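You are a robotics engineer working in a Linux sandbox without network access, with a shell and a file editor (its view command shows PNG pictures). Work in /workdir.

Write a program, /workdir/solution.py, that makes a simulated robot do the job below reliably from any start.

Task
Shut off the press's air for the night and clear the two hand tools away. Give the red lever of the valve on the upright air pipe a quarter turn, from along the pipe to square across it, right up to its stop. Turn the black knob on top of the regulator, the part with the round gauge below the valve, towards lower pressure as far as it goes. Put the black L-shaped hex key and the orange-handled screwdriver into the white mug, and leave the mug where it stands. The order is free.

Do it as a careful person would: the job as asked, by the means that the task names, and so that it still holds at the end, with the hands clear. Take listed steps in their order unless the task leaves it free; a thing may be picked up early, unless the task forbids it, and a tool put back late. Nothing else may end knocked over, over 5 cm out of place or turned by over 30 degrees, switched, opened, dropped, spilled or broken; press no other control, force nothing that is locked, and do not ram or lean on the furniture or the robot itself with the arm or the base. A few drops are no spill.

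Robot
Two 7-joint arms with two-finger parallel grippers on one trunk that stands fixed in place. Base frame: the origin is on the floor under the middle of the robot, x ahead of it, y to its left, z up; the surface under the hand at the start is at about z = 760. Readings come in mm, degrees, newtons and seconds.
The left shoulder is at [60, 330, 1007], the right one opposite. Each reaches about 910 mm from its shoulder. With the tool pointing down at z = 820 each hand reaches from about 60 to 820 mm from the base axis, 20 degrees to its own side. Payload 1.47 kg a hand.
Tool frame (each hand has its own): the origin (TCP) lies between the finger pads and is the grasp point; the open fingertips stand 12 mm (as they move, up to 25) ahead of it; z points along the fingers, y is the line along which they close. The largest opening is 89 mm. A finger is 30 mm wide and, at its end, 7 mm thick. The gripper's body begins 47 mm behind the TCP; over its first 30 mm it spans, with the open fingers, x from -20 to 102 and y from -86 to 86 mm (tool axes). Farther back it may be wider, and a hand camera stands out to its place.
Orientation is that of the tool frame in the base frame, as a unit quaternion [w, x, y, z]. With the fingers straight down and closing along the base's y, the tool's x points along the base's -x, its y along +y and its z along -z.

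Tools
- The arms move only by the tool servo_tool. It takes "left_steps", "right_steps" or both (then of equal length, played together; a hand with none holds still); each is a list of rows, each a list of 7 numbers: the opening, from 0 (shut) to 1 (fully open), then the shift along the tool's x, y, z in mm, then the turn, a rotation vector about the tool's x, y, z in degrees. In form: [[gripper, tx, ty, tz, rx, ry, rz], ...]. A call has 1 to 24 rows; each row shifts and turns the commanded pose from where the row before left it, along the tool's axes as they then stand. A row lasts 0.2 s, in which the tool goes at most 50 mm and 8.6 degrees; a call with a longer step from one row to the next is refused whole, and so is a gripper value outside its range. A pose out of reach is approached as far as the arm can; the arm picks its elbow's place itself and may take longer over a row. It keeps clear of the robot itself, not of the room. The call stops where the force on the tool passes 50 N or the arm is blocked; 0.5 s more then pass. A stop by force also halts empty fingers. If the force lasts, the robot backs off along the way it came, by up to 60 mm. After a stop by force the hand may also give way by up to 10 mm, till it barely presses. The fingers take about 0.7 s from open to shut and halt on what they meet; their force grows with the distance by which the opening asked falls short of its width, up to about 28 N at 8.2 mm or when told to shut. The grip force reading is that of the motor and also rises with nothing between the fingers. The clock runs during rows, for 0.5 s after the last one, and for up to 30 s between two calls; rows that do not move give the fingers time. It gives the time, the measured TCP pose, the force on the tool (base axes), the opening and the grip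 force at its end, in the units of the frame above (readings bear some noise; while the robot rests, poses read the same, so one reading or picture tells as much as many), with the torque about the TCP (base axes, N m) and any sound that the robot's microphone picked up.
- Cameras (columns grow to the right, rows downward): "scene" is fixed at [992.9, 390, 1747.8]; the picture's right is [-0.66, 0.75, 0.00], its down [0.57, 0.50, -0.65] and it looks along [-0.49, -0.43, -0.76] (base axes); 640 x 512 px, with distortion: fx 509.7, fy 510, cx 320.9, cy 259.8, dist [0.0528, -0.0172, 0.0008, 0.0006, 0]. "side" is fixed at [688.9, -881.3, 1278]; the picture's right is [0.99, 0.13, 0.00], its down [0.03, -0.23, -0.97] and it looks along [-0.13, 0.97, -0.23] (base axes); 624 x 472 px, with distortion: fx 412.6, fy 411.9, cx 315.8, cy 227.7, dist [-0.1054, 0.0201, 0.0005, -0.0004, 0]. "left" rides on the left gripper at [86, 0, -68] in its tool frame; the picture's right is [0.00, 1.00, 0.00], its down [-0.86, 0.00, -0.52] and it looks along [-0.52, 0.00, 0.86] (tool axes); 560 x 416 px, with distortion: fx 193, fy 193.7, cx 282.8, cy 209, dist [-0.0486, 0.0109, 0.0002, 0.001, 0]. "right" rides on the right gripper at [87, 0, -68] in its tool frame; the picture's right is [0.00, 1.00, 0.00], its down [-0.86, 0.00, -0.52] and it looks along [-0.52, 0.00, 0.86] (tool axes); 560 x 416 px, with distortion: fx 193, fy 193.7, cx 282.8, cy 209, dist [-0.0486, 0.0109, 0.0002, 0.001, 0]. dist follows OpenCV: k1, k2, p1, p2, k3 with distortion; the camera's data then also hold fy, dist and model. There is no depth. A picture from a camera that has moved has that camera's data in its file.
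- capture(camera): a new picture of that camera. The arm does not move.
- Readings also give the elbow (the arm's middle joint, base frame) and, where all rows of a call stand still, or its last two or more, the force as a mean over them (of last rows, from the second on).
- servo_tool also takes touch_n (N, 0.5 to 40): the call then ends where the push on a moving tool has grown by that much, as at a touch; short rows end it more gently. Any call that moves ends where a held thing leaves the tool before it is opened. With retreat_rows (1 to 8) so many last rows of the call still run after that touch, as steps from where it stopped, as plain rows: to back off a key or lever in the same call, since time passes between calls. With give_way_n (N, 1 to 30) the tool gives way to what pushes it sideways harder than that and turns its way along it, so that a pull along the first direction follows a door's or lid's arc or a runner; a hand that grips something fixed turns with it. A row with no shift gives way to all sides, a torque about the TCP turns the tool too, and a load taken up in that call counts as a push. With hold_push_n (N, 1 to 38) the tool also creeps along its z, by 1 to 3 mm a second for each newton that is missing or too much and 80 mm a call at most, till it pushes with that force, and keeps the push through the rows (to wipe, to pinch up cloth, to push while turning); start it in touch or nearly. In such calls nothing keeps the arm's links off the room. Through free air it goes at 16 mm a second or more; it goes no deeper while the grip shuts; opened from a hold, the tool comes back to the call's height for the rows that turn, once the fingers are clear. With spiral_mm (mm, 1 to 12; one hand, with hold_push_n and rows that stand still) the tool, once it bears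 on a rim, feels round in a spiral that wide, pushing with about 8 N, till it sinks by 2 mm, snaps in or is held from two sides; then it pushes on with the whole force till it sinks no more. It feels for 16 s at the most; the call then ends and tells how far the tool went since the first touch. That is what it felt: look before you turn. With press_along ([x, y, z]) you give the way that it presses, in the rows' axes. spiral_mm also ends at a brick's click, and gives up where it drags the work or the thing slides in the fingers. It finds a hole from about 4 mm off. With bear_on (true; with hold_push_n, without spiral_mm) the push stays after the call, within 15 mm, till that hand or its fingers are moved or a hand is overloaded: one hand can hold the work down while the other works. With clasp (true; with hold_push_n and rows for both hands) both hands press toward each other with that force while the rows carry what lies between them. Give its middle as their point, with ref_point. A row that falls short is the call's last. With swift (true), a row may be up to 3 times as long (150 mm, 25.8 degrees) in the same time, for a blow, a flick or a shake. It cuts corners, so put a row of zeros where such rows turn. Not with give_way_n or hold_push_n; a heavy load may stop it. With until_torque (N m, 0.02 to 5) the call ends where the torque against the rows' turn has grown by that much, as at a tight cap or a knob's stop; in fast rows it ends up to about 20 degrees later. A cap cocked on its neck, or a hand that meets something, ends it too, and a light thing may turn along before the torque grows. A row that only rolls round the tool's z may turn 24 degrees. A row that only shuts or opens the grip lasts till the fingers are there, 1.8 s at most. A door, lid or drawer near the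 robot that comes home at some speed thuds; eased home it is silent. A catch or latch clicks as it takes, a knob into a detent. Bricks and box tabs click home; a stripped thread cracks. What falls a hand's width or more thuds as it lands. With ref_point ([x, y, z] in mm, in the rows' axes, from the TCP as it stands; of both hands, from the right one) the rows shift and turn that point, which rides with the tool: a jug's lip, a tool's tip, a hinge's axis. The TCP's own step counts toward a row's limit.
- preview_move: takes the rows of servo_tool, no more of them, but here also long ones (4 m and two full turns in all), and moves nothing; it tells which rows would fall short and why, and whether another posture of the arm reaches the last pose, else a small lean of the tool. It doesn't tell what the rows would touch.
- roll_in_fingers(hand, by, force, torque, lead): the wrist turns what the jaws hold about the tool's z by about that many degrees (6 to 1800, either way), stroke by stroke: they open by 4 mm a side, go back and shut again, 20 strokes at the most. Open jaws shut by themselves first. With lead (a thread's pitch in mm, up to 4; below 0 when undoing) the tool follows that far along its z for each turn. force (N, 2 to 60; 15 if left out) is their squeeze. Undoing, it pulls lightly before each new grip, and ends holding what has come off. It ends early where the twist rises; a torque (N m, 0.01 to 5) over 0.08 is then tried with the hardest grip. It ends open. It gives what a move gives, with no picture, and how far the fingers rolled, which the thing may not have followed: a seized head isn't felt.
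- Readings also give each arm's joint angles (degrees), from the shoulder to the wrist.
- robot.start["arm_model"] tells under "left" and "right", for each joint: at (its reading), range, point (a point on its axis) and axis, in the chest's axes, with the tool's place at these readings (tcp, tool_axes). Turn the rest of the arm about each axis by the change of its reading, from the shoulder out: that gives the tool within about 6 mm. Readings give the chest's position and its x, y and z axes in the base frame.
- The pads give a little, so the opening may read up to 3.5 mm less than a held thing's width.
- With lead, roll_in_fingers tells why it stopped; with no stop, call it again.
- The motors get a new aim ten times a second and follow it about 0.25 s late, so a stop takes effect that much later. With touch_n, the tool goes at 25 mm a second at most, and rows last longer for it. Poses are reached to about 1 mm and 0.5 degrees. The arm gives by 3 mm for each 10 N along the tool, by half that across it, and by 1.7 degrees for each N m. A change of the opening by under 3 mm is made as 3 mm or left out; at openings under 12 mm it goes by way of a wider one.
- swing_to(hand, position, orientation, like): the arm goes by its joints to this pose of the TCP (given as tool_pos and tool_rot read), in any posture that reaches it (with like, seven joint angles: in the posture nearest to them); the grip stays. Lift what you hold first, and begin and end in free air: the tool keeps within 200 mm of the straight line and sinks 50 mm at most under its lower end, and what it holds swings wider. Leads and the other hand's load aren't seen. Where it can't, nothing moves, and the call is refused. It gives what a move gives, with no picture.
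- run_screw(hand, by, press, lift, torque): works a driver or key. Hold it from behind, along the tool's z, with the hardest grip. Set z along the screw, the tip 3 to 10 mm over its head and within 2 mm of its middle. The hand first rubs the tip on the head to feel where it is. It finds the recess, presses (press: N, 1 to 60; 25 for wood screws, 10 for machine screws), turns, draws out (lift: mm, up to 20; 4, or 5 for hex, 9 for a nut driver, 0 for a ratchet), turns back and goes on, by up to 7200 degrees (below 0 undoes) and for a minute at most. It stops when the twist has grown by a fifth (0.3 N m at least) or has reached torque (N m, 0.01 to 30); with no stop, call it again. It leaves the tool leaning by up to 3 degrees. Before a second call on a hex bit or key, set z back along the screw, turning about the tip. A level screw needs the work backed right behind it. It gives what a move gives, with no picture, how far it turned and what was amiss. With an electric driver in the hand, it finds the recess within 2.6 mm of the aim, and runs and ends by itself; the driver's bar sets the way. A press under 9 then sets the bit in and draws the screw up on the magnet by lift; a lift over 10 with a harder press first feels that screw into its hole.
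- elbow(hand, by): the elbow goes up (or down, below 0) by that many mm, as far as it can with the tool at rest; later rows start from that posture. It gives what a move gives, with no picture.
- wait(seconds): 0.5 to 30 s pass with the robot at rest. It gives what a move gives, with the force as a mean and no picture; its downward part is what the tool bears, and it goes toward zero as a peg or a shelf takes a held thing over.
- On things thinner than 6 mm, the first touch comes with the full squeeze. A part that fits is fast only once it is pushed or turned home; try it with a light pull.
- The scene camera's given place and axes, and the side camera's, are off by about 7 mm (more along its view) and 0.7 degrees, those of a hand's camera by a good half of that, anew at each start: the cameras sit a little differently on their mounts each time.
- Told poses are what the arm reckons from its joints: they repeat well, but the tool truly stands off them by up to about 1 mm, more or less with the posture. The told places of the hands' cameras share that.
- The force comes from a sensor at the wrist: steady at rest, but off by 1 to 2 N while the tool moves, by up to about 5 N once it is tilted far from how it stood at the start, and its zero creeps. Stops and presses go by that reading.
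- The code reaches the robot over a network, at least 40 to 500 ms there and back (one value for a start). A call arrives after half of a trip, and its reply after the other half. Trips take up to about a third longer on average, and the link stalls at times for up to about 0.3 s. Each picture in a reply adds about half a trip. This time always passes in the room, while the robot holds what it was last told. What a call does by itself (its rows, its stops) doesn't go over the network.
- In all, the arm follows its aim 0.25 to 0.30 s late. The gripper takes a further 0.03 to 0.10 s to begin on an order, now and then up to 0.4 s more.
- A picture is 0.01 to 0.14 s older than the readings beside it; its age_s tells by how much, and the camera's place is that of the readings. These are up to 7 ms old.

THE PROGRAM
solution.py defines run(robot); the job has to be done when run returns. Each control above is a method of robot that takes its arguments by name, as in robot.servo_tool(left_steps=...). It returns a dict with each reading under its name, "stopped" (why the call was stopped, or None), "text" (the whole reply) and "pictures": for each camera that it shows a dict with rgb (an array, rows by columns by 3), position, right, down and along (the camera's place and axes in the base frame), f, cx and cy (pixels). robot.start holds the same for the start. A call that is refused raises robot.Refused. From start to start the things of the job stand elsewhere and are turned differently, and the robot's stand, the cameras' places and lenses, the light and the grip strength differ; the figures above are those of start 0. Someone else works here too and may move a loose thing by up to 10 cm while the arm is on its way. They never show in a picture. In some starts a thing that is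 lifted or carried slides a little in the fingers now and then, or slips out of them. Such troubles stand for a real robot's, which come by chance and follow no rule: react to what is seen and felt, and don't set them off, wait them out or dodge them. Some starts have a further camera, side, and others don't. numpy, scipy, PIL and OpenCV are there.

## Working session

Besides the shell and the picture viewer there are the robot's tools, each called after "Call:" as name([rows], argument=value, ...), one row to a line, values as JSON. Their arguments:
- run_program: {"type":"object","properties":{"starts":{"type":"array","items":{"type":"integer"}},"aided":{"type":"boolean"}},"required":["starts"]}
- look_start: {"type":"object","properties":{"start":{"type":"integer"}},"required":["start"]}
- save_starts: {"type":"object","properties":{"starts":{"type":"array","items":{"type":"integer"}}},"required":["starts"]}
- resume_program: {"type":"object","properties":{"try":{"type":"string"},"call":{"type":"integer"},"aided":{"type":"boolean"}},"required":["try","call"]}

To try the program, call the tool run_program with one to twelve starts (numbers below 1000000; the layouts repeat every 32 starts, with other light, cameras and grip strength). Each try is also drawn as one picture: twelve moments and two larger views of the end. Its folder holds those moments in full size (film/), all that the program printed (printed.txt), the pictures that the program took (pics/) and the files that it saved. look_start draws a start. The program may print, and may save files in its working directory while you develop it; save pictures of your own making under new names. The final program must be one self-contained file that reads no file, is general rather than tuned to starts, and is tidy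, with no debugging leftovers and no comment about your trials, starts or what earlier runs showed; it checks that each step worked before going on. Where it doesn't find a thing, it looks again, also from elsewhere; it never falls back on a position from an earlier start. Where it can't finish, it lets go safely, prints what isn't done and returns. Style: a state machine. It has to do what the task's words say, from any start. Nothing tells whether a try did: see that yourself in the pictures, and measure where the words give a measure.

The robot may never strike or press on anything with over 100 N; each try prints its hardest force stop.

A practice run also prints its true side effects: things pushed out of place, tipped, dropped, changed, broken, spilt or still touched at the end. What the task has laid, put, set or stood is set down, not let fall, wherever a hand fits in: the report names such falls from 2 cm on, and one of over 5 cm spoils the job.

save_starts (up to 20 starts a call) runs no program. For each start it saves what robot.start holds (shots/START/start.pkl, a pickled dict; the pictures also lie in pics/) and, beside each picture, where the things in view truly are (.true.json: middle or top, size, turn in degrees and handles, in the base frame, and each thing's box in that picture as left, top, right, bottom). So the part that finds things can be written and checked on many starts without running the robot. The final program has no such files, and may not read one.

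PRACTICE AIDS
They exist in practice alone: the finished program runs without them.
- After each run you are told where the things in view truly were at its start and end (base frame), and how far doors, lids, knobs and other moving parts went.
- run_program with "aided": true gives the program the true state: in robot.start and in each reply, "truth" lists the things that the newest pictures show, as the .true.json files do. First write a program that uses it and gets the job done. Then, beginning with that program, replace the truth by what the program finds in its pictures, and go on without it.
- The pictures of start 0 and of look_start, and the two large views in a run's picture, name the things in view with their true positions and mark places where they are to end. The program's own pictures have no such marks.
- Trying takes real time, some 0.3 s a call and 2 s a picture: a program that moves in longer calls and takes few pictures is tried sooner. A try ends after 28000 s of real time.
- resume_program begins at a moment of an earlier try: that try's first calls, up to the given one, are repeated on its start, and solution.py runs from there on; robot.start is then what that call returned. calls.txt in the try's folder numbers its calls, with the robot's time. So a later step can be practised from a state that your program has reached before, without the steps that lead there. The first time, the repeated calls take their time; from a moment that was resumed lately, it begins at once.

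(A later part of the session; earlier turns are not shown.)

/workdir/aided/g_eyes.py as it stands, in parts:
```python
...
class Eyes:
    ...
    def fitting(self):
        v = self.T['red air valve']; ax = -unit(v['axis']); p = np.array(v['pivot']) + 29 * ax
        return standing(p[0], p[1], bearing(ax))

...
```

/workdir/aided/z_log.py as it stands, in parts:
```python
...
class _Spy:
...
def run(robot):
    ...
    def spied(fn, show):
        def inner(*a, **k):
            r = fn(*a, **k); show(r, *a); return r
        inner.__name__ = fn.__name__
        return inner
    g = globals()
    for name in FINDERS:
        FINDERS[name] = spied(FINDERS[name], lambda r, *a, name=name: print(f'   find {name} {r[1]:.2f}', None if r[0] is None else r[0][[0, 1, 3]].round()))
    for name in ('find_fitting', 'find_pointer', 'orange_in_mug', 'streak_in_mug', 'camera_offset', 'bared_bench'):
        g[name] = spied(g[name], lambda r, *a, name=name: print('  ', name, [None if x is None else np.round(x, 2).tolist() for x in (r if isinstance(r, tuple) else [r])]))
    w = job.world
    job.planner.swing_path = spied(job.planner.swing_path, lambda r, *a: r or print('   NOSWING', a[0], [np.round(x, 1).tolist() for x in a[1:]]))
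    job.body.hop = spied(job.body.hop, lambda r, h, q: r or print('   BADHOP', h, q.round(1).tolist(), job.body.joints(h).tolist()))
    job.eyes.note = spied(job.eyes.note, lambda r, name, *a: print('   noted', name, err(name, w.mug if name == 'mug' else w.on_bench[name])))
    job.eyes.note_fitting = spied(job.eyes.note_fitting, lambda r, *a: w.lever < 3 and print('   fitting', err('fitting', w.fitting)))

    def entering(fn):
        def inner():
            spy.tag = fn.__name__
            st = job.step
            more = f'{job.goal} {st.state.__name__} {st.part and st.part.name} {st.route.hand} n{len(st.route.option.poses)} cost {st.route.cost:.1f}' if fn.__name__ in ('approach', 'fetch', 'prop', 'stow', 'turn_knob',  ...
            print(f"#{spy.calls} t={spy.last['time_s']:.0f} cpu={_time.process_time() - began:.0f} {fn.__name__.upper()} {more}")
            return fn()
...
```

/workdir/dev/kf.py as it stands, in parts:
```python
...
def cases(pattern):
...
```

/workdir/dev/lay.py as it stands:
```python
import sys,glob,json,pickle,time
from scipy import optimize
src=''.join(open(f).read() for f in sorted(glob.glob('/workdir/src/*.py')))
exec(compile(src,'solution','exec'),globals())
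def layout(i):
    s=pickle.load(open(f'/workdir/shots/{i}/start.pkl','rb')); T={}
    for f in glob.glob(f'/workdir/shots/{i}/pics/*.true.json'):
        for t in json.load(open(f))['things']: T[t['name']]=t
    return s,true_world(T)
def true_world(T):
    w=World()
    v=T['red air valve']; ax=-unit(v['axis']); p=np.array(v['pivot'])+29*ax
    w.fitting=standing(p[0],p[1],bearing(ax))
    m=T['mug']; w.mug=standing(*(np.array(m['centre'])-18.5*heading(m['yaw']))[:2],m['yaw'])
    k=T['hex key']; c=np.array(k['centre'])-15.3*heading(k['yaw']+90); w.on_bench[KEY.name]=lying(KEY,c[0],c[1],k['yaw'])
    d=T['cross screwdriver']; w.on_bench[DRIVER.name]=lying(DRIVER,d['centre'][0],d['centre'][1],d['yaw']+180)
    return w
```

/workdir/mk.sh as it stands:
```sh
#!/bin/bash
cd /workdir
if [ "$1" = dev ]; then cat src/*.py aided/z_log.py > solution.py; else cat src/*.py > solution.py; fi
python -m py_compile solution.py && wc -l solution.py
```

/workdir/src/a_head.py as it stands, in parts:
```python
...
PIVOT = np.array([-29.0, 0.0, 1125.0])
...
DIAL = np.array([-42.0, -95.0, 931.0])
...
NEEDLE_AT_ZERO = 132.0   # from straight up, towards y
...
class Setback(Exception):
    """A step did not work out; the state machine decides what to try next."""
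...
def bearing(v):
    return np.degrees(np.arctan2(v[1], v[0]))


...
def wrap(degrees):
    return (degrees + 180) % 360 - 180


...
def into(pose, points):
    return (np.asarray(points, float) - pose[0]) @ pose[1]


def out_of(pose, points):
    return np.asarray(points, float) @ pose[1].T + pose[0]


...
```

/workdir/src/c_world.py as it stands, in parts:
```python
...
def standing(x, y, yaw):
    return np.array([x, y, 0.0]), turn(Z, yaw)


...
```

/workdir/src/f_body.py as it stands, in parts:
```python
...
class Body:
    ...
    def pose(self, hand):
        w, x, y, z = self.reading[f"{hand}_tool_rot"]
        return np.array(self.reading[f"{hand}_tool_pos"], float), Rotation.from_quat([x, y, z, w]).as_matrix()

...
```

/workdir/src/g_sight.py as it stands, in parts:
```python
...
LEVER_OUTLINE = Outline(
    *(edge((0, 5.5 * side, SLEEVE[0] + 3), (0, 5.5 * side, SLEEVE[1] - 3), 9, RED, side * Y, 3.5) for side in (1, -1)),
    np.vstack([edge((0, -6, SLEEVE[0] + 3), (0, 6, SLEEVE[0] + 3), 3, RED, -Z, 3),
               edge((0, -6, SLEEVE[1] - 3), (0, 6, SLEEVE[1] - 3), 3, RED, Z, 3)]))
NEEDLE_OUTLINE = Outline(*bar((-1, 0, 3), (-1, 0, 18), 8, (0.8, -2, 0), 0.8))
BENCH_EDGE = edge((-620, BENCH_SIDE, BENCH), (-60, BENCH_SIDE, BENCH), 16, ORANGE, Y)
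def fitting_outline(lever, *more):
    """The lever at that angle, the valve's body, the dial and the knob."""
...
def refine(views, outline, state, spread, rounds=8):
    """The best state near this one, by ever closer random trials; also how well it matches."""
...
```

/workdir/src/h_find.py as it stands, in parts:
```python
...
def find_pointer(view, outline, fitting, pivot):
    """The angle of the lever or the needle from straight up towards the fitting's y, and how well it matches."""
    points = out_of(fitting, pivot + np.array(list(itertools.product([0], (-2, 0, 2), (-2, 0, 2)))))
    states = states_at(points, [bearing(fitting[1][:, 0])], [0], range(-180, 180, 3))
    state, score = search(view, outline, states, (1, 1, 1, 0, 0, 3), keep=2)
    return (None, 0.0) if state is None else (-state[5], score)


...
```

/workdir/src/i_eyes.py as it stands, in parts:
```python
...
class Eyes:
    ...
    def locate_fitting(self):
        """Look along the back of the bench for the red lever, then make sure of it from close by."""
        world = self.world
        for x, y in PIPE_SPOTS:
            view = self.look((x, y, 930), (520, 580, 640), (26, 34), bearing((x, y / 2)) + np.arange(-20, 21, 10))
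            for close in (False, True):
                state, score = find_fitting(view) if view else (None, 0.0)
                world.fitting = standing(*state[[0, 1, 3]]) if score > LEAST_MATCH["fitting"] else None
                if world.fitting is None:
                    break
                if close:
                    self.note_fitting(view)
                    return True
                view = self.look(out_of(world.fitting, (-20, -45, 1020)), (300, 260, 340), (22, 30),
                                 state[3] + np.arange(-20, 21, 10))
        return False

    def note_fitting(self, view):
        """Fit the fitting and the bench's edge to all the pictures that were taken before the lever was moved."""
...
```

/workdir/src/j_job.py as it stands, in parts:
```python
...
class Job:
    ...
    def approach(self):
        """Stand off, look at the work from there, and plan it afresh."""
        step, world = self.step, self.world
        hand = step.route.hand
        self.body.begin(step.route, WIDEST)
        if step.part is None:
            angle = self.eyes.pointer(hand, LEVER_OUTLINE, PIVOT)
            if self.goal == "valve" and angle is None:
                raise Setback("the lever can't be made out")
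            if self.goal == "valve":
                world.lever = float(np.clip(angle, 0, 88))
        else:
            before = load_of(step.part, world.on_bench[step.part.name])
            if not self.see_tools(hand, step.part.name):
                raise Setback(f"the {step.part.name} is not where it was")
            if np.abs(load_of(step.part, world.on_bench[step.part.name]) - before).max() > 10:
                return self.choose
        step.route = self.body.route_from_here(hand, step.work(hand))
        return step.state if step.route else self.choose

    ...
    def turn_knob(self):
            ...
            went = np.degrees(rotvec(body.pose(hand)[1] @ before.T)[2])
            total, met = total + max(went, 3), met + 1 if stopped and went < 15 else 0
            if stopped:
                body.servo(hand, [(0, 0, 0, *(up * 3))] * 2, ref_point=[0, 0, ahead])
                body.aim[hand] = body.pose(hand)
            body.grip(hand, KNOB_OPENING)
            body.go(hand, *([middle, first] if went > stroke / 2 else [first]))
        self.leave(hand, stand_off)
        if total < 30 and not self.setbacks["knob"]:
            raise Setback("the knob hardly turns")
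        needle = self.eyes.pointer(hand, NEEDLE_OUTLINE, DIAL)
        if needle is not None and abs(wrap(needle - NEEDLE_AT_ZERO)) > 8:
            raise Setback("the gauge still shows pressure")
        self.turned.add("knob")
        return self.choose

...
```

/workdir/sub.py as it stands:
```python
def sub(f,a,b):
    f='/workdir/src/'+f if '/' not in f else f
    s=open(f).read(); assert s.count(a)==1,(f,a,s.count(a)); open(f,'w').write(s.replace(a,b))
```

```bash
cd /workdir/dev && export OMP_NUM_THREADS=1 && cat > kf2.py <<'EOF'
from kf import *
E={'needle':[],'lever':[]}; N=[]
for name,kind,v,fit,true,l in cases('0[234]*'):
    if kind not in E: continue
    P=DIAL if kind=='needle' else PIVOT
    s=np.array([fit[0],fit[1],0,fit[2],0,0]); tp=out_of(standing(*true[:3]),P); R=(np.zeros(3),standing(*true[:3])[1])
    s2,sc=refine([v],fitting_outline(0),s,(3,3,0,0,0,0)); f1,f2=standing(*fit[:3]),standing(*s2[[0,1,3]])
    a=into(R,out_of(f1,P)-tp)[:2]; b=into(R,out_of(f2,P)-tp)[:2]
    E[kind].append((*a,*b))
    if kind=='needle':
        r=(*find_pointer(v,NEEDLE_OUTLINE,f1,DIAL),*find_pointer(v,NEEDLE_OUTLINE,f2,DIAL)); N.append(r)
        if min(r[1],r[3])<0.66 or abs(r[0]-r[2])>3: print('   needle',name,np.array(r,float).round(2).tolist())
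    if max(np.hypot(*a),np.hypot(*b))>3.5: print(kind,name,a,b,round(float(sc),2))
for k,e in E.items(): e=np.array(e); print(k,len(e),e.mean(0),e.std(0),np.abs(e).max(0))
N=np.array(N,float); ok=np.abs(N[:,2]-131)<12; np.set_printoptions(precision=2); print(N[ok].mean(0),N[ok].std(0),N[ok].min(0),N[ok].max(0))
EOF
python kf2.py
```

```text
   needle 022_start107 [136.32, 0.9, 133.02, 0.91]
needle 022_start108 [-0.5  1.7] [-0.8  3.6] 0.33
lever 022_start108 [0.2 1.6] [-2.4  3.2] 0.76
lever 022_start110 [ 1.3 -1.8] [3.3 1.6] 0.71
lever 023_start110 [ 1.4 -0.7] [ 5.9 -0.4] 0.21
   needle 023_start114 [128.8, 0.65, 129.36, 0.64]
lever 024_start125 [ 0.5 -0.1] [4.2 1.6] 0.21
lever 024_start126 [-2.2  0.1] [-3.5 -1.1] 0.8
lever 024_start127 [-1.6 -1.8] [-2.9 -2.3] 0.58
lever 024_start128 [-1.7  0.2] [-4.8 -0.8] 0.75
lever 025_start205 [-0.1 -1.7] [-2.3 -2.9] 0.8
   needle 025_start211 [131.32, 0.63, 131.81, 0.63]
lever 029_start154 [-1.5  0.6] [-3.7  1.3] 0.79
lever 029_start161 [0.6 1.5] [3.6 1.4] 0.8
lever 029_start185 [0.8 1. ] [4.  1.6] 0.82
   needle 043_start1037 [158.69, 0.51, 131.95, 0.82]
needle 043_start1037 [-4.   4.4] [-2.3 -2.5] 0.24
lever 043_start1037 [-3.5  3. ] [8. 3.] 0.21
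needle 043_start1042 [-1.4  5.6] [ 0.6 -2.2] 0.31
needle 85 [0.2 0.1 0.2 0.1] [0.9 1.3 0.7 1.1] [4.  5.6 2.3 3.6]
lever 74 [-0.1  0.  -0.1  0.2] [1.1 1.  2.3 1.1] [3.5 3.  8.  3.2]
[131.47   0.86 131.16   0.86] [3.33 0.09 1.23 0.08] [128.61   0.51 128.27   0.63] [158.69   0.98 133.63   0.98]
```

```bash
cd /workdir && export OMP_NUM_THREADS=1 && python - <<'EOF'
from sub import sub
sub('i_eyes.py', '''        world = self.world
        if world.lever < 3 and len(self.of_fitting) < 6:
            self.of_fitting.append(view)
            state = np.array([*world.fitting[0], bearing(world.fitting[1][:, 0]), 0, 0])
            state, _ = refine(self.of_fitting, fitting_outline(0, BENCH_EDGE), state, (3, 3, 0, 3, 0, 0))
            world.fitting = standing(*state[[0, 1, 3]])

    def pointer(self, hand, outline, pivot):
        """The angle of the lever or of the gauge's needle, or None if it can't be made out."""
        view = self.view(hand)
        self.note_fitting(view)
        angle, score = find_pointer(view, outline, self.world.fitting, pivot)
        return angle if score > 0.55 else None
''', '''        if self.world.lever < 3 and len(self.of_fitting) < 6:
            self.of_fitting.append(view)
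            self.refit(self.of_fitting, fitting_outline(0, BENCH_EDGE), (3, 3, 0, 3, 0, 0))

    def refit(self, views, outline, spread):
        place, R = self.world.fitting
        state, _ = refine(views, outline, np.array([*place, bearing(R[:, 0]), 0, 0]), spread)
        self.world.fitting = standing(*state[[0, 1, 3]])

    def see_lever(self, hand):
        """The lever's angle, or None if it can't be made out."""
        view = self.view(hand)
        self.note_fitting(view)
        return find_pointer(view, LEVER_OUTLINE, self.world.fitting, PIVOT)

    def see_regulator(self, hand):
        """Place the fitting by this close look alone; gives the angle of the gauge's needle, or None."""
        view = self.view(hand)
        self.note_fitting(view)
        self.refit([view], fitting_outline(self.world.lever), (3, 3, 0, 0, 0, 0))
        return find_pointer(view, NEEDLE_OUTLINE, self.world.fitting, DIAL)
''')
sub('h_find.py', '''from straight up towards the fitting's y, and how well it matches."""''', '''from straight up towards the fitting's y, or None."""''')
sub('h_find.py', '''    return (None, 0.0) if state is None else (-state[5], score)
''', '''    return -state[5] if score > 0.55 else None
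''')
sub('j_job.py', '''        if step.part is None:
            angle = self.eyes.pointer(hand, LEVER_OUTLINE, PIVOT)
            if self.goal == "valve" and angle is None:
                raise Setback("the lever can't be made out")
            if self.goal == "valve":
                world.lever = float(np.clip(angle, 0, 88))
        else:
''', '''        if self.goal == "knob":
            self.eyes.see_regulator(hand)
        elif self.goal == "valve":
            angle = self.eyes.see_lever(hand)
            if angle is None:
                raise Setback("the lever can't be made out")
            world.lever = float(np.clip(angle, 0, 88))
        else:
''')
sub('j_job.py', '''        if total < 30 and not self.setbacks["knob"]:
            raise Setback("the knob hardly turns")
        needle = self.eyes.pointer(hand, NEEDLE_OUTLINE, DIAL)
        if needle is not None and abs(wrap(needle - NEEDLE_AT_ZERO)) > 8:
            raise Setback("the gauge still shows pressure")
''', '''        needle = self.eyes.see_regulator(hand)
        if needle is not None and abs(wrap(needle - NEEDLE_AT_ZERO)) > 8:
            raise Setback("the gauge still shows pressure")
        if (needle is None or total < 30) and not self.setbacks["knob"]:
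            raise Setback("the knob's stop is in doubt")
''')
sub('j_job.py', '''angle = self.eyes.pointer(hand, LEVER_OUTLINE, PIVOT)
        if angle is None or angle < 87''', '''angle = self.eyes.see_lever(hand)
        if angle is None or angle < 87''')
s=open('aided/z_log.py').read()
s=s.replace("job.eyes.note_fitting = spied(job.eyes.note_fitting, lambda r, *a: w.lever < 3 and","job.eyes.refit = spied(job.eyes.refit, lambda r, *a: w.lever < 3 and")
s=s.replace("    job.body.hop = spied(","    job.planner.way_out = spied(job.planner.way_out, lambda r, h, q, *a: r and print('   way out', (r[0] - job.planner.arms[h].pose(q)[0]).round()))\n    job.body.hop = spied(")
open('aided/z_log.py','w').write(s)
EOF
grep -n "pointer" src/*.py; ./mk.sh dev
```

```text
src/h_find.py:99:def find_pointer(view, outline, fitting, pivot):
src/i_eyes.py:83:        return find_pointer(view, LEVER_OUTLINE, self.world.fitting, PIVOT)
src/i_eyes.py:90:        return find_pointer(view, NEEDLE_OUTLINE, self.world.fitting, DIAL)
1930 solution.py
```

Call:
run_program(starts=[1043,1044,1045,1046,1047,1048,1050,1051,1052,1053,1054,1055], aided=true)

```text
start 1043: the program ran to its end; ended at 343 s after 193 calls; force stops 0; side effects: none; picture: runs/044_start1043/film.png
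truly, at the start (base frame, mm): red air valve middle [821.0, 50.0, 1179.0], turned to 0.0 degrees (shut 90.0, open 0.0); pressure knob middle [850.0, -45.0, 971.0], turned to 200.0 degrees (shut 0.0, open 320.0); hex key middle [520.0, 87.0, 762.0], turned 127.0 degrees; mug middle [337.0, -12.0, 807.0], turned 92.0 degrees; cross screwdriver middle [348.0, -307.0, 775.0], turned 96.0 degrees
truly, at the end (base frame, mm): red air valve middle [821.0, 104.0, 1125.0], turned to 90.0 degrees (shut 90.0, open 0.0); pressure knob middle [850.0, -45.0, 971.0], turned to 0.0 degrees (shut 0.0, open 320.0); hex key middle [323.0, -26.0, 813.0], turned -32.0 degrees; mug middle [337.0, -12.0, 807.0], turned 92.0 degrees; cross screwdriver middle [319.0, -42.0, 864.0], turned -161.0 degrees
truly, parts that move: red air valve turns from 90 (shut) to 0 (open) degrees: 0 at the start, 0 to 90 on the way, 90 at the end; pressure knob turns from 0 (shut) to 320 (open) degrees: 200 at the start, -0 to 200 on the way, 0 at the end; gauge needle turns from 0 (shut) to 270 (open) degrees: 135 at the start, 1.1 to 135 on the way, 1.1 at the end

start 1044: the program ran to its end; ended at 359 s after 196 calls; force stops 0; side effects: none; picture: runs/044_start1044/film.png
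truly, at the start (base frame, mm): red air valve middle [821.0, 250.0, 1179.0], turned to 0.0 degrees (shut 90.0, open 0.0); pressure knob middle [850.0, 155.0, 971.0], turned to 200.0 degrees (shut 0.0, open 320.0); hex key middle [370.0, 230.0, 762.0], turned -86.0 degrees; mug middle [405.0, 91.0, 807.0], turned 116.0 degrees; cross screwdriver middle [471.0, -99.0, 775.0], turned 35.0 degrees
truly, at the end (base frame, mm): red air valve middle [821.0, 304.0, 1125.0], turned to 90.0 degrees (shut 90.0, open 0.0); pressure knob middle [850.0, 155.0, 971.0], turned to -0.0 degrees (shut 0.0, open 320.0); hex key middle [393.0, 63.0, 813.0], turned 53.0 degrees; mug middle [405.0, 91.0, 807.0], turned 116.0 degrees; cross screwdriver middle [412.0, 53.0, 866.0], turned -112.0 degrees
truly, parts that move: red air valve turns from 90 (shut) to 0 (open) degrees: 0 at the start, 0 to 90 on the way, 90 at the end; pressure knob turns from 0 (shut) to 320 (open) degrees: 200 at the start, -0 to 200 on the way, -0 at the end; gauge needle turns from 0 (shut) to 270 (open) degrees: 135 at the start, 1.1 to 135 on the way, 1.1 at the end

start 1045: the program ran to its end; ended at 391 s after 197 calls; force stops 0; side effects: none; picture: runs/044_start1045/film.png
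truly, at the start (base frame, mm): red air valve middle [821.0, 50.0, 1179.0], turned to 0.0 degrees (shut 90.0, open 0.0); pressure knob middle [850.0, -45.0, 971.0], turned to 200.0 degrees (shut 0.0, open 320.0); hex key middle [767.0, 31.0, 762.0], turned 48.0 degrees; mug middle [373.0, -91.0, 807.0], turned 40.0 degrees; cross screwdriver middle [531.0, -249.0, 775.0], turned -126.0 degrees
truly, at the end (base frame, mm): red air valve middle [821.0, 104.0, 1125.0], turned to 90.0 degrees (shut 90.0, open 0.0); pressure knob middle [850.0, -45.0, 971.0], turned to -0.0 degrees (shut 0.0, open 320.0); hex key middle [366.0, -116.0, 813.0], turned 119.0 degrees; mug middle [373.0, -91.0, 807.0], turned 40.0 degrees; cross screwdriver middle [370.0, -122.0, 865.0], turned -43.0 degrees
truly, parts that move: red air valve turns from 90 (shut) to 0 (open) degrees: 0 at the start, 0 to 90 on the way, 90 at the end; pressure knob turns from 0 (shut) to 320 (open) degrees: 200 at the start, -0 to 200 on the way, -0 at the end; gauge needle turns from 0 (shut) to 270 (open) degrees: 135 at the start, 1.1 to 135 on the way, 1.1 at the end

start 1046: the program ran to its end; ended at 511 s after 235 calls; force stops 0; side effects: none; picture: runs/044_start1046/film.png
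truly, at the start (base frame, mm): red air valve middle [821.0, 50.0, 1179.0], turned to 0.0 degrees (shut 90.0, open 0.0); pressure knob middle [850.0, -45.0, 971.0], turned to 200.0 degrees (shut 0.0, open 320.0); hex key middle [503.0, 62.0, 762.0], turned -77.0 degrees; mug middle [444.0, -156.0, 807.0], turned -10.0 degrees; cross screwdriver middle [721.0, -166.0, 775.0], turned 51.0 degrees
truly, at the end (base frame, mm): red air valve middle [821.0, 104.0, 1125.0], turned to 90.0 degrees (shut 90.0, open 0.0); pressure knob middle [850.0, -45.0, 971.0], turned to -0.0 degrees (shut 0.0, open 320.0); hex key middle [420.0, -167.0, 813.0], turned 46.0 degrees; mug middle [444.0, -156.0, 807.0], turned -10.0 degrees; cross screwdriver middle [438.0, -173.0, 862.0], turned -71.0 degrees
truly, parts that move: red air valve turns from 90 (shut) to 0 (open) degrees: 0 at the start, 0 to 90 on the way, 90 at the end; pressure knob turns from 0 (shut) to 320 (open) degrees: 200 at the start, -0 to 200 on the way, -0 at the end; gauge needle turns from 0 (shut) to 270 (open) degrees: 135 at the start, 1.1 to 135 on the way, 1.1 at the end

start 1047: the program ran to its end; ended at 402 s after 191 calls; force stops 0; side effects: none; picture: runs/044_start1047/film.png
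truly, at the start (base frame, mm): red air valve middle [821.0, 50.0, 1179.0], turned to 0.0 degrees (shut 90.0, open 0.0); pressure knob middle [850.0, -45.0, 971.0], turned to 200.0 degrees (shut 0.0, open 320.0); hex key middle [661.0, 161.0, 762.0], turned -117.0 degrees; mug middle [381.0, 12.0, 807.0], turned -153.0 degrees; cross screwdriver middle [748.0, -88.0, 775.0], turned -151.0 degrees
truly, at the end (base frame, mm): red air valve middle [821.0, 104.0, 1125.0], turned to 90.0 degrees (shut 90.0, open 0.0); pressure knob middle [850.0, -45.0, 971.0], turned to -0.0 degrees (shut 0.0, open 320.0); hex key middle [400.0, 3.0, 813.0], turned 92.0 degrees; mug middle [381.0, 12.0, 807.0], turned -153.0 degrees; cross screwdriver middle [418.0, 11.0, 865.0], turned -29.0 degrees
truly, parts that move: red air valve turns from 90 (shut) to 0 (open) degrees: 0 at the start, 0 to 90 on the way, 90 at the end; pressure knob turns from 0 (shut) to 320 (open) degrees: 200 at the start, -0 to 200 on the way, -0 at the end; gauge needle turns from 0 (shut) to 270 (open) degrees: 1.1 at the start, 1.1 to 1.1 on the way, 1.1 at the end

start 1048: the program ran to its end; ended at 350 s after 193 calls; force stops 0; side effects: none; picture: runs/044_start1048/film.png
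truly, at the start (base frame, mm): red air valve middle [821.0, 100.0, 1179.0], turned to 0.0 degrees (shut 90.0, open 0.0); pressure knob middle [850.0, 5.0, 971.0], turned to 200.0 degrees (shut 0.0, open 320.0); hex key middle [546.0, 135.0, 762.0], turned 9.0 degrees; mug middle [369.0, 149.0, 807.0], turned 79.0 degrees; cross screwdriver middle [698.0, 129.0, 775.0], turned -39.0 degrees
truly, at the end (base frame, mm): red air valve middle [821.0, 154.0, 1125.0], turned to 90.0 degrees (shut 90.0, open 0.0); pressure knob middle [850.0, 5.0, 971.0], turned to 0.0 degrees (shut 0.0, open 320.0); hex key middle [365.0, 154.0, 813.0], turned -68.0 degrees; mug middle [369.0, 149.0, 807.0], turned 79.0 degrees; cross screwdriver middle [344.0, 123.0, 865.0], turned -170.0 degrees
truly, parts that move: red air valve turns from 90 (shut) to 0 (open) degrees: 0 at the start, 0 to 90 on the way, 90 at the end; pressure knob turns from 0 (shut) to 320 (open) degrees: 200 at the start, -0 to 200 on the way, 0 at the end; gauge needle turns from 0 (shut) to 270 (open) degrees: 1.1 at the start, 1.1 to 1.1 on the way, 1.1 at the end

start 1050: the program ran to its end; ended at 324 s after 183 calls; force stops 0; side effects: none; picture: runs/044_start1050/film.png
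truly, at the start (base frame, mm): red air valve middle [871.0, 200.0, 1179.0], turned to 0.0 degrees (shut 90.0, open 0.0); pressure knob middle [900.0, 105.0, 971.0], turned to 200.0 degrees (shut 0.0, open 320.0); hex key middle [608.0, -5.0, 762.0], turned 43.0 degrees; mug middle [400.0, 90.0, 807.0], turned -114.0 degrees; cross screwdriver middle [799.0, 7.0, 775.0], turned -36.0 degrees
truly, at the end (base frame, mm): red air valve middle [871.0, 254.0, 1125.0], turned to 90.0 degrees (shut 90.0, open 0.0); pressure knob middle [900.0, 105.0, 971.0], turned to 0.0 degrees (shut 0.0, open 320.0); hex key middle [416.0, 128.0, 814.0], turned -89.0 degrees; mug middle [400.0, 90.0, 807.0], turned -114.0 degrees; cross screwdriver middle [389.0, 92.0, 867.0], turned -163.0 degrees
truly, parts that move: red air valve turns from 90 (shut) to 0 (open) degrees: 0 at the start, 0 to 90 on the way, 90 at the end; pressure knob turns from 0 (shut) to 320 (open) degrees: 200 at the start, -0 to 200 on the way, 0 at the end; gauge needle turns from 0 (shut) to 270 (open) degrees: 135 at the start, 1.1 to 135 on the way, 1.1 at the end

start 1051: the program ran to its end; ended at 287 s after 157 calls; force stops 0; side effects: none; picture: runs/044_start1051/film.png
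truly, at the start (base frame, mm): red air valve middle [821.0, 0.0, 1179.0], turned to 0.0 degrees (shut 90.0, open 0.0); pressure knob middle [850.0, -95.0, 971.0], turned to 200.0 degrees (shut 0.0, open 320.0); hex key middle [413.0, -81.0, 762.0], turned -19.0 degrees; mug middle [396.0, 100.0, 807.0], turned 24.0 degrees; cross screwdriver middle [330.0, -255.0, 775.0], turned 54.0 degrees
truly, at the end (base frame, mm): red air valve middle [821.0, 54.0, 1125.0], turned to 90.0 degrees (shut 90.0, open 0.0); pressure knob middle [850.0, -95.0, 971.0], turned to 0.0 degrees (shut 0.0, open 320.0); hex key middle [397.0, 80.0, 814.0], turned -172.0 degrees; mug middle [396.0, 100.0, 807.0], turned 24.0 degrees; cross screwdriver middle [400.0, 106.0, 862.0], turned 29.0 degrees
truly, parts that move: red air valve turns from 90 (shut) to 0 (open) degrees: 0 at the start, 0 to 90 on the way, 90 at the end; pressure knob turns from 0 (shut) to 320 (open) degrees: 200 at the start, -0 to 200 on the way, 0 at the end; gauge needle turns from 0 (shut) to 270 (open) degrees: 1.1 at the start, 1.1 to 1.1 on the way, 1.1 at the end

start 1052: the program ran to its end; ended at 466 s after 250 calls; force stops 0; side effects: none; picture: runs/044_start1052/film.png
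truly, at the start (base frame, mm): red air valve middle [871.0, 200.0, 1179.0], turned to 0.0 degrees (shut 90.0, open 0.0); pressure knob middle [900.0, 105.0, 971.0], turned to 200.0 degrees (shut 0.0, open 320.0); hex key middle [799.0, 91.0, 762.0], turned -20.0 degrees; mug middle [460.0, 12.0, 807.0], turned 64.0 degrees; cross screwdriver middle [567.0, -54.0, 775.0], turned 80.0 degrees
truly, at the end (base frame, mm): red air valve middle [871.0, 254.0, 1125.0], turned to 90.0 degrees (shut 90.0, open 0.0); pressure knob middle [900.0, 105.0, 971.0], turned to -0.0 degrees (shut 0.0, open 320.0); hex key middle [444.0, 19.0, 813.0], turned -50.0 degrees; mug middle [460.0, 12.0, 807.0], turned 64.0 degrees; cross screwdriver middle [443.0, 19.0, 861.0], turned 115.0 degrees
truly, parts that move: red air valve turns from 90 (shut) to 0 (open) degrees: 0 at the start, 0 to 90 on the way, 90 at the end; pressure knob turns from 0 (shut) to 320 (open) degrees: 200 at the start, -0 to 200.1 on the way, -0 at the end; gauge needle turns from 0 (shut) to 270 (open) degrees: 1.1 at the start, 1.1 to 1.1 on the way, 1.1 at the end

start 1053: the program ran to its end; ended at 329 s after 167 calls; force stops 0; side effects: none; picture: runs/044_start1053/film.png
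truly, at the start (base frame, mm): red air valve middle [821.0, 50.0, 1179.0], turned to 0.0 degrees (shut 90.0, open 0.0); pressure knob middle [850.0, -45.0, 971.0], turned to 200.0 degrees (shut 0.0, open 320.0); hex key middle [475.0, -33.0, 762.0], turned 105.0 degrees; mug middle [282.0, 118.0, 807.0], turned 95.0 degrees; cross screwdriver middle [389.0, -191.0, 775.0], turned -32.0 degrees
truly, at the end (base frame, mm): red air valve middle [821.0, 104.0, 1125.0], turned to 90.0 degrees (shut 90.0, open 0.0); pressure knob middle [850.0, -45.0, 971.0], turned to -0.0 degrees (shut 0.0, open 320.0); hex key middle [309.0, 102.0, 813.0], turned -144.0 degrees; mug middle [282.0, 118.0, 807.0], turned 95.0 degrees; cross screwdriver middle [260.0, 107.0, 863.0], turned 149.0 degrees
truly, parts that move: red air valve turns from 90 (shut) to 0 (open) degrees: 0 at the start, 0 to 90 on the way, 90 at the end; pressure knob turns from 0 (shut) to 320 (open) degrees: 200 at the start, -0 to 200 on the way, -0 at the end; gauge needle turns from 0 (shut) to 270 (open) degrees: 1.1 at the start, 1.1 to 1.1 on the way, 1.1 at the end

start 1054: the program ran to its end; ended at 390 s after 186 calls; force stops 0; side effects: none; picture: runs/044_start1054/film.png
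truly, at the start (base frame, mm): red air valve middle [821.0, 150.0, 1179.0], turned to 0.0 degrees (shut 90.0, open 0.0); pressure knob middle [850.0, 55.0, 971.0], turned to 200.0 degrees (shut 0.0, open 320.0); hex key middle [803.0, 51.0, 762.0], turned -74.0 degrees; mug middle [299.0, -139.0, 807.0], turned -163.0 degrees; cross screwdriver middle [478.0, -9.0, 775.0], turned 122.0 degrees
truly, at the end (base frame, mm): red air valve middle [821.0, 204.0, 1125.0], turned to 90.0 degrees (shut 90.0, open 0.0); pressure knob middle [850.0, 55.0, 971.0], turned to -0.0 degrees (shut 0.0, open 320.0); hex key middle [292.0, -138.0, 814.0], turned 31.0 degrees; mug middle [299.0, -139.0, 807.0], turned -163.0 degrees; cross screwdriver middle [303.0, -147.0, 866.0], turned -133.0 degrees
truly, parts that move: red air valve turns from 90 (shut) to 0 (open) degrees: 0 at the start, 0 to 90 on the way, 90 at the end; pressure knob turns from 0 (shut) to 320 (open) degrees: 200 at the start, -0 to 200 on the way, -0 at the end; gauge needle turns from 0 (shut) to 270 (open) degrees: 135 at the start, 1.1 to 135 on the way, 1.1 at the end

start 1055: the program ran to its end; ended at 449 s after 220 calls; force stops 0; side effects: none; picture: runs/044_start1055/film.png
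truly, at the start (base frame, mm): red air valve middle [821.0, 50.0, 1179.0], turned to 0.0 degrees (shut 90.0, open 0.0); pressure knob middle [850.0, -45.0, 971.0], turned to 200.0 degrees (shut 0.0, open 320.0); hex key middle [590.0, -324.0, 762.0], turned -177.0 degrees; mug middle [412.0, -273.0, 807.0], turned -167.0 degrees; cross screwdriver middle [723.0, -198.0, 775.0], turned -96.0 degrees
truly, at the end (base frame, mm): red air valve middle [821.0, 104.0, 1125.0], turned to 90.0 degrees (shut 90.0, open 0.0); pressure knob middle [850.0, -45.0, 971.0], turned to -0.0 degrees (shut 0.0, open 320.0); hex key middle [426.0, -289.0, 814.0], turned 109.0 degrees; mug middle [412.0, -273.0, 807.0], turned -167.0 degrees; cross screwdriver middle [429.0, -292.0, 864.0], turned -83.0 degrees
truly, parts that move: red air valve turns from 90 (shut) to 0 (open) degrees: 0 at the start, 0 to 90 on the way, 90 at the end; pressure knob turns from 0 (shut) to 320 (open) degrees: 200 at the start, -0 to 200.1 on the way, -0 at the end; gauge needle turns from 0 (shut) to 270 (open) degrees: 135 at the start, 1.1 to 135 on the way, 1.1 at the end
```

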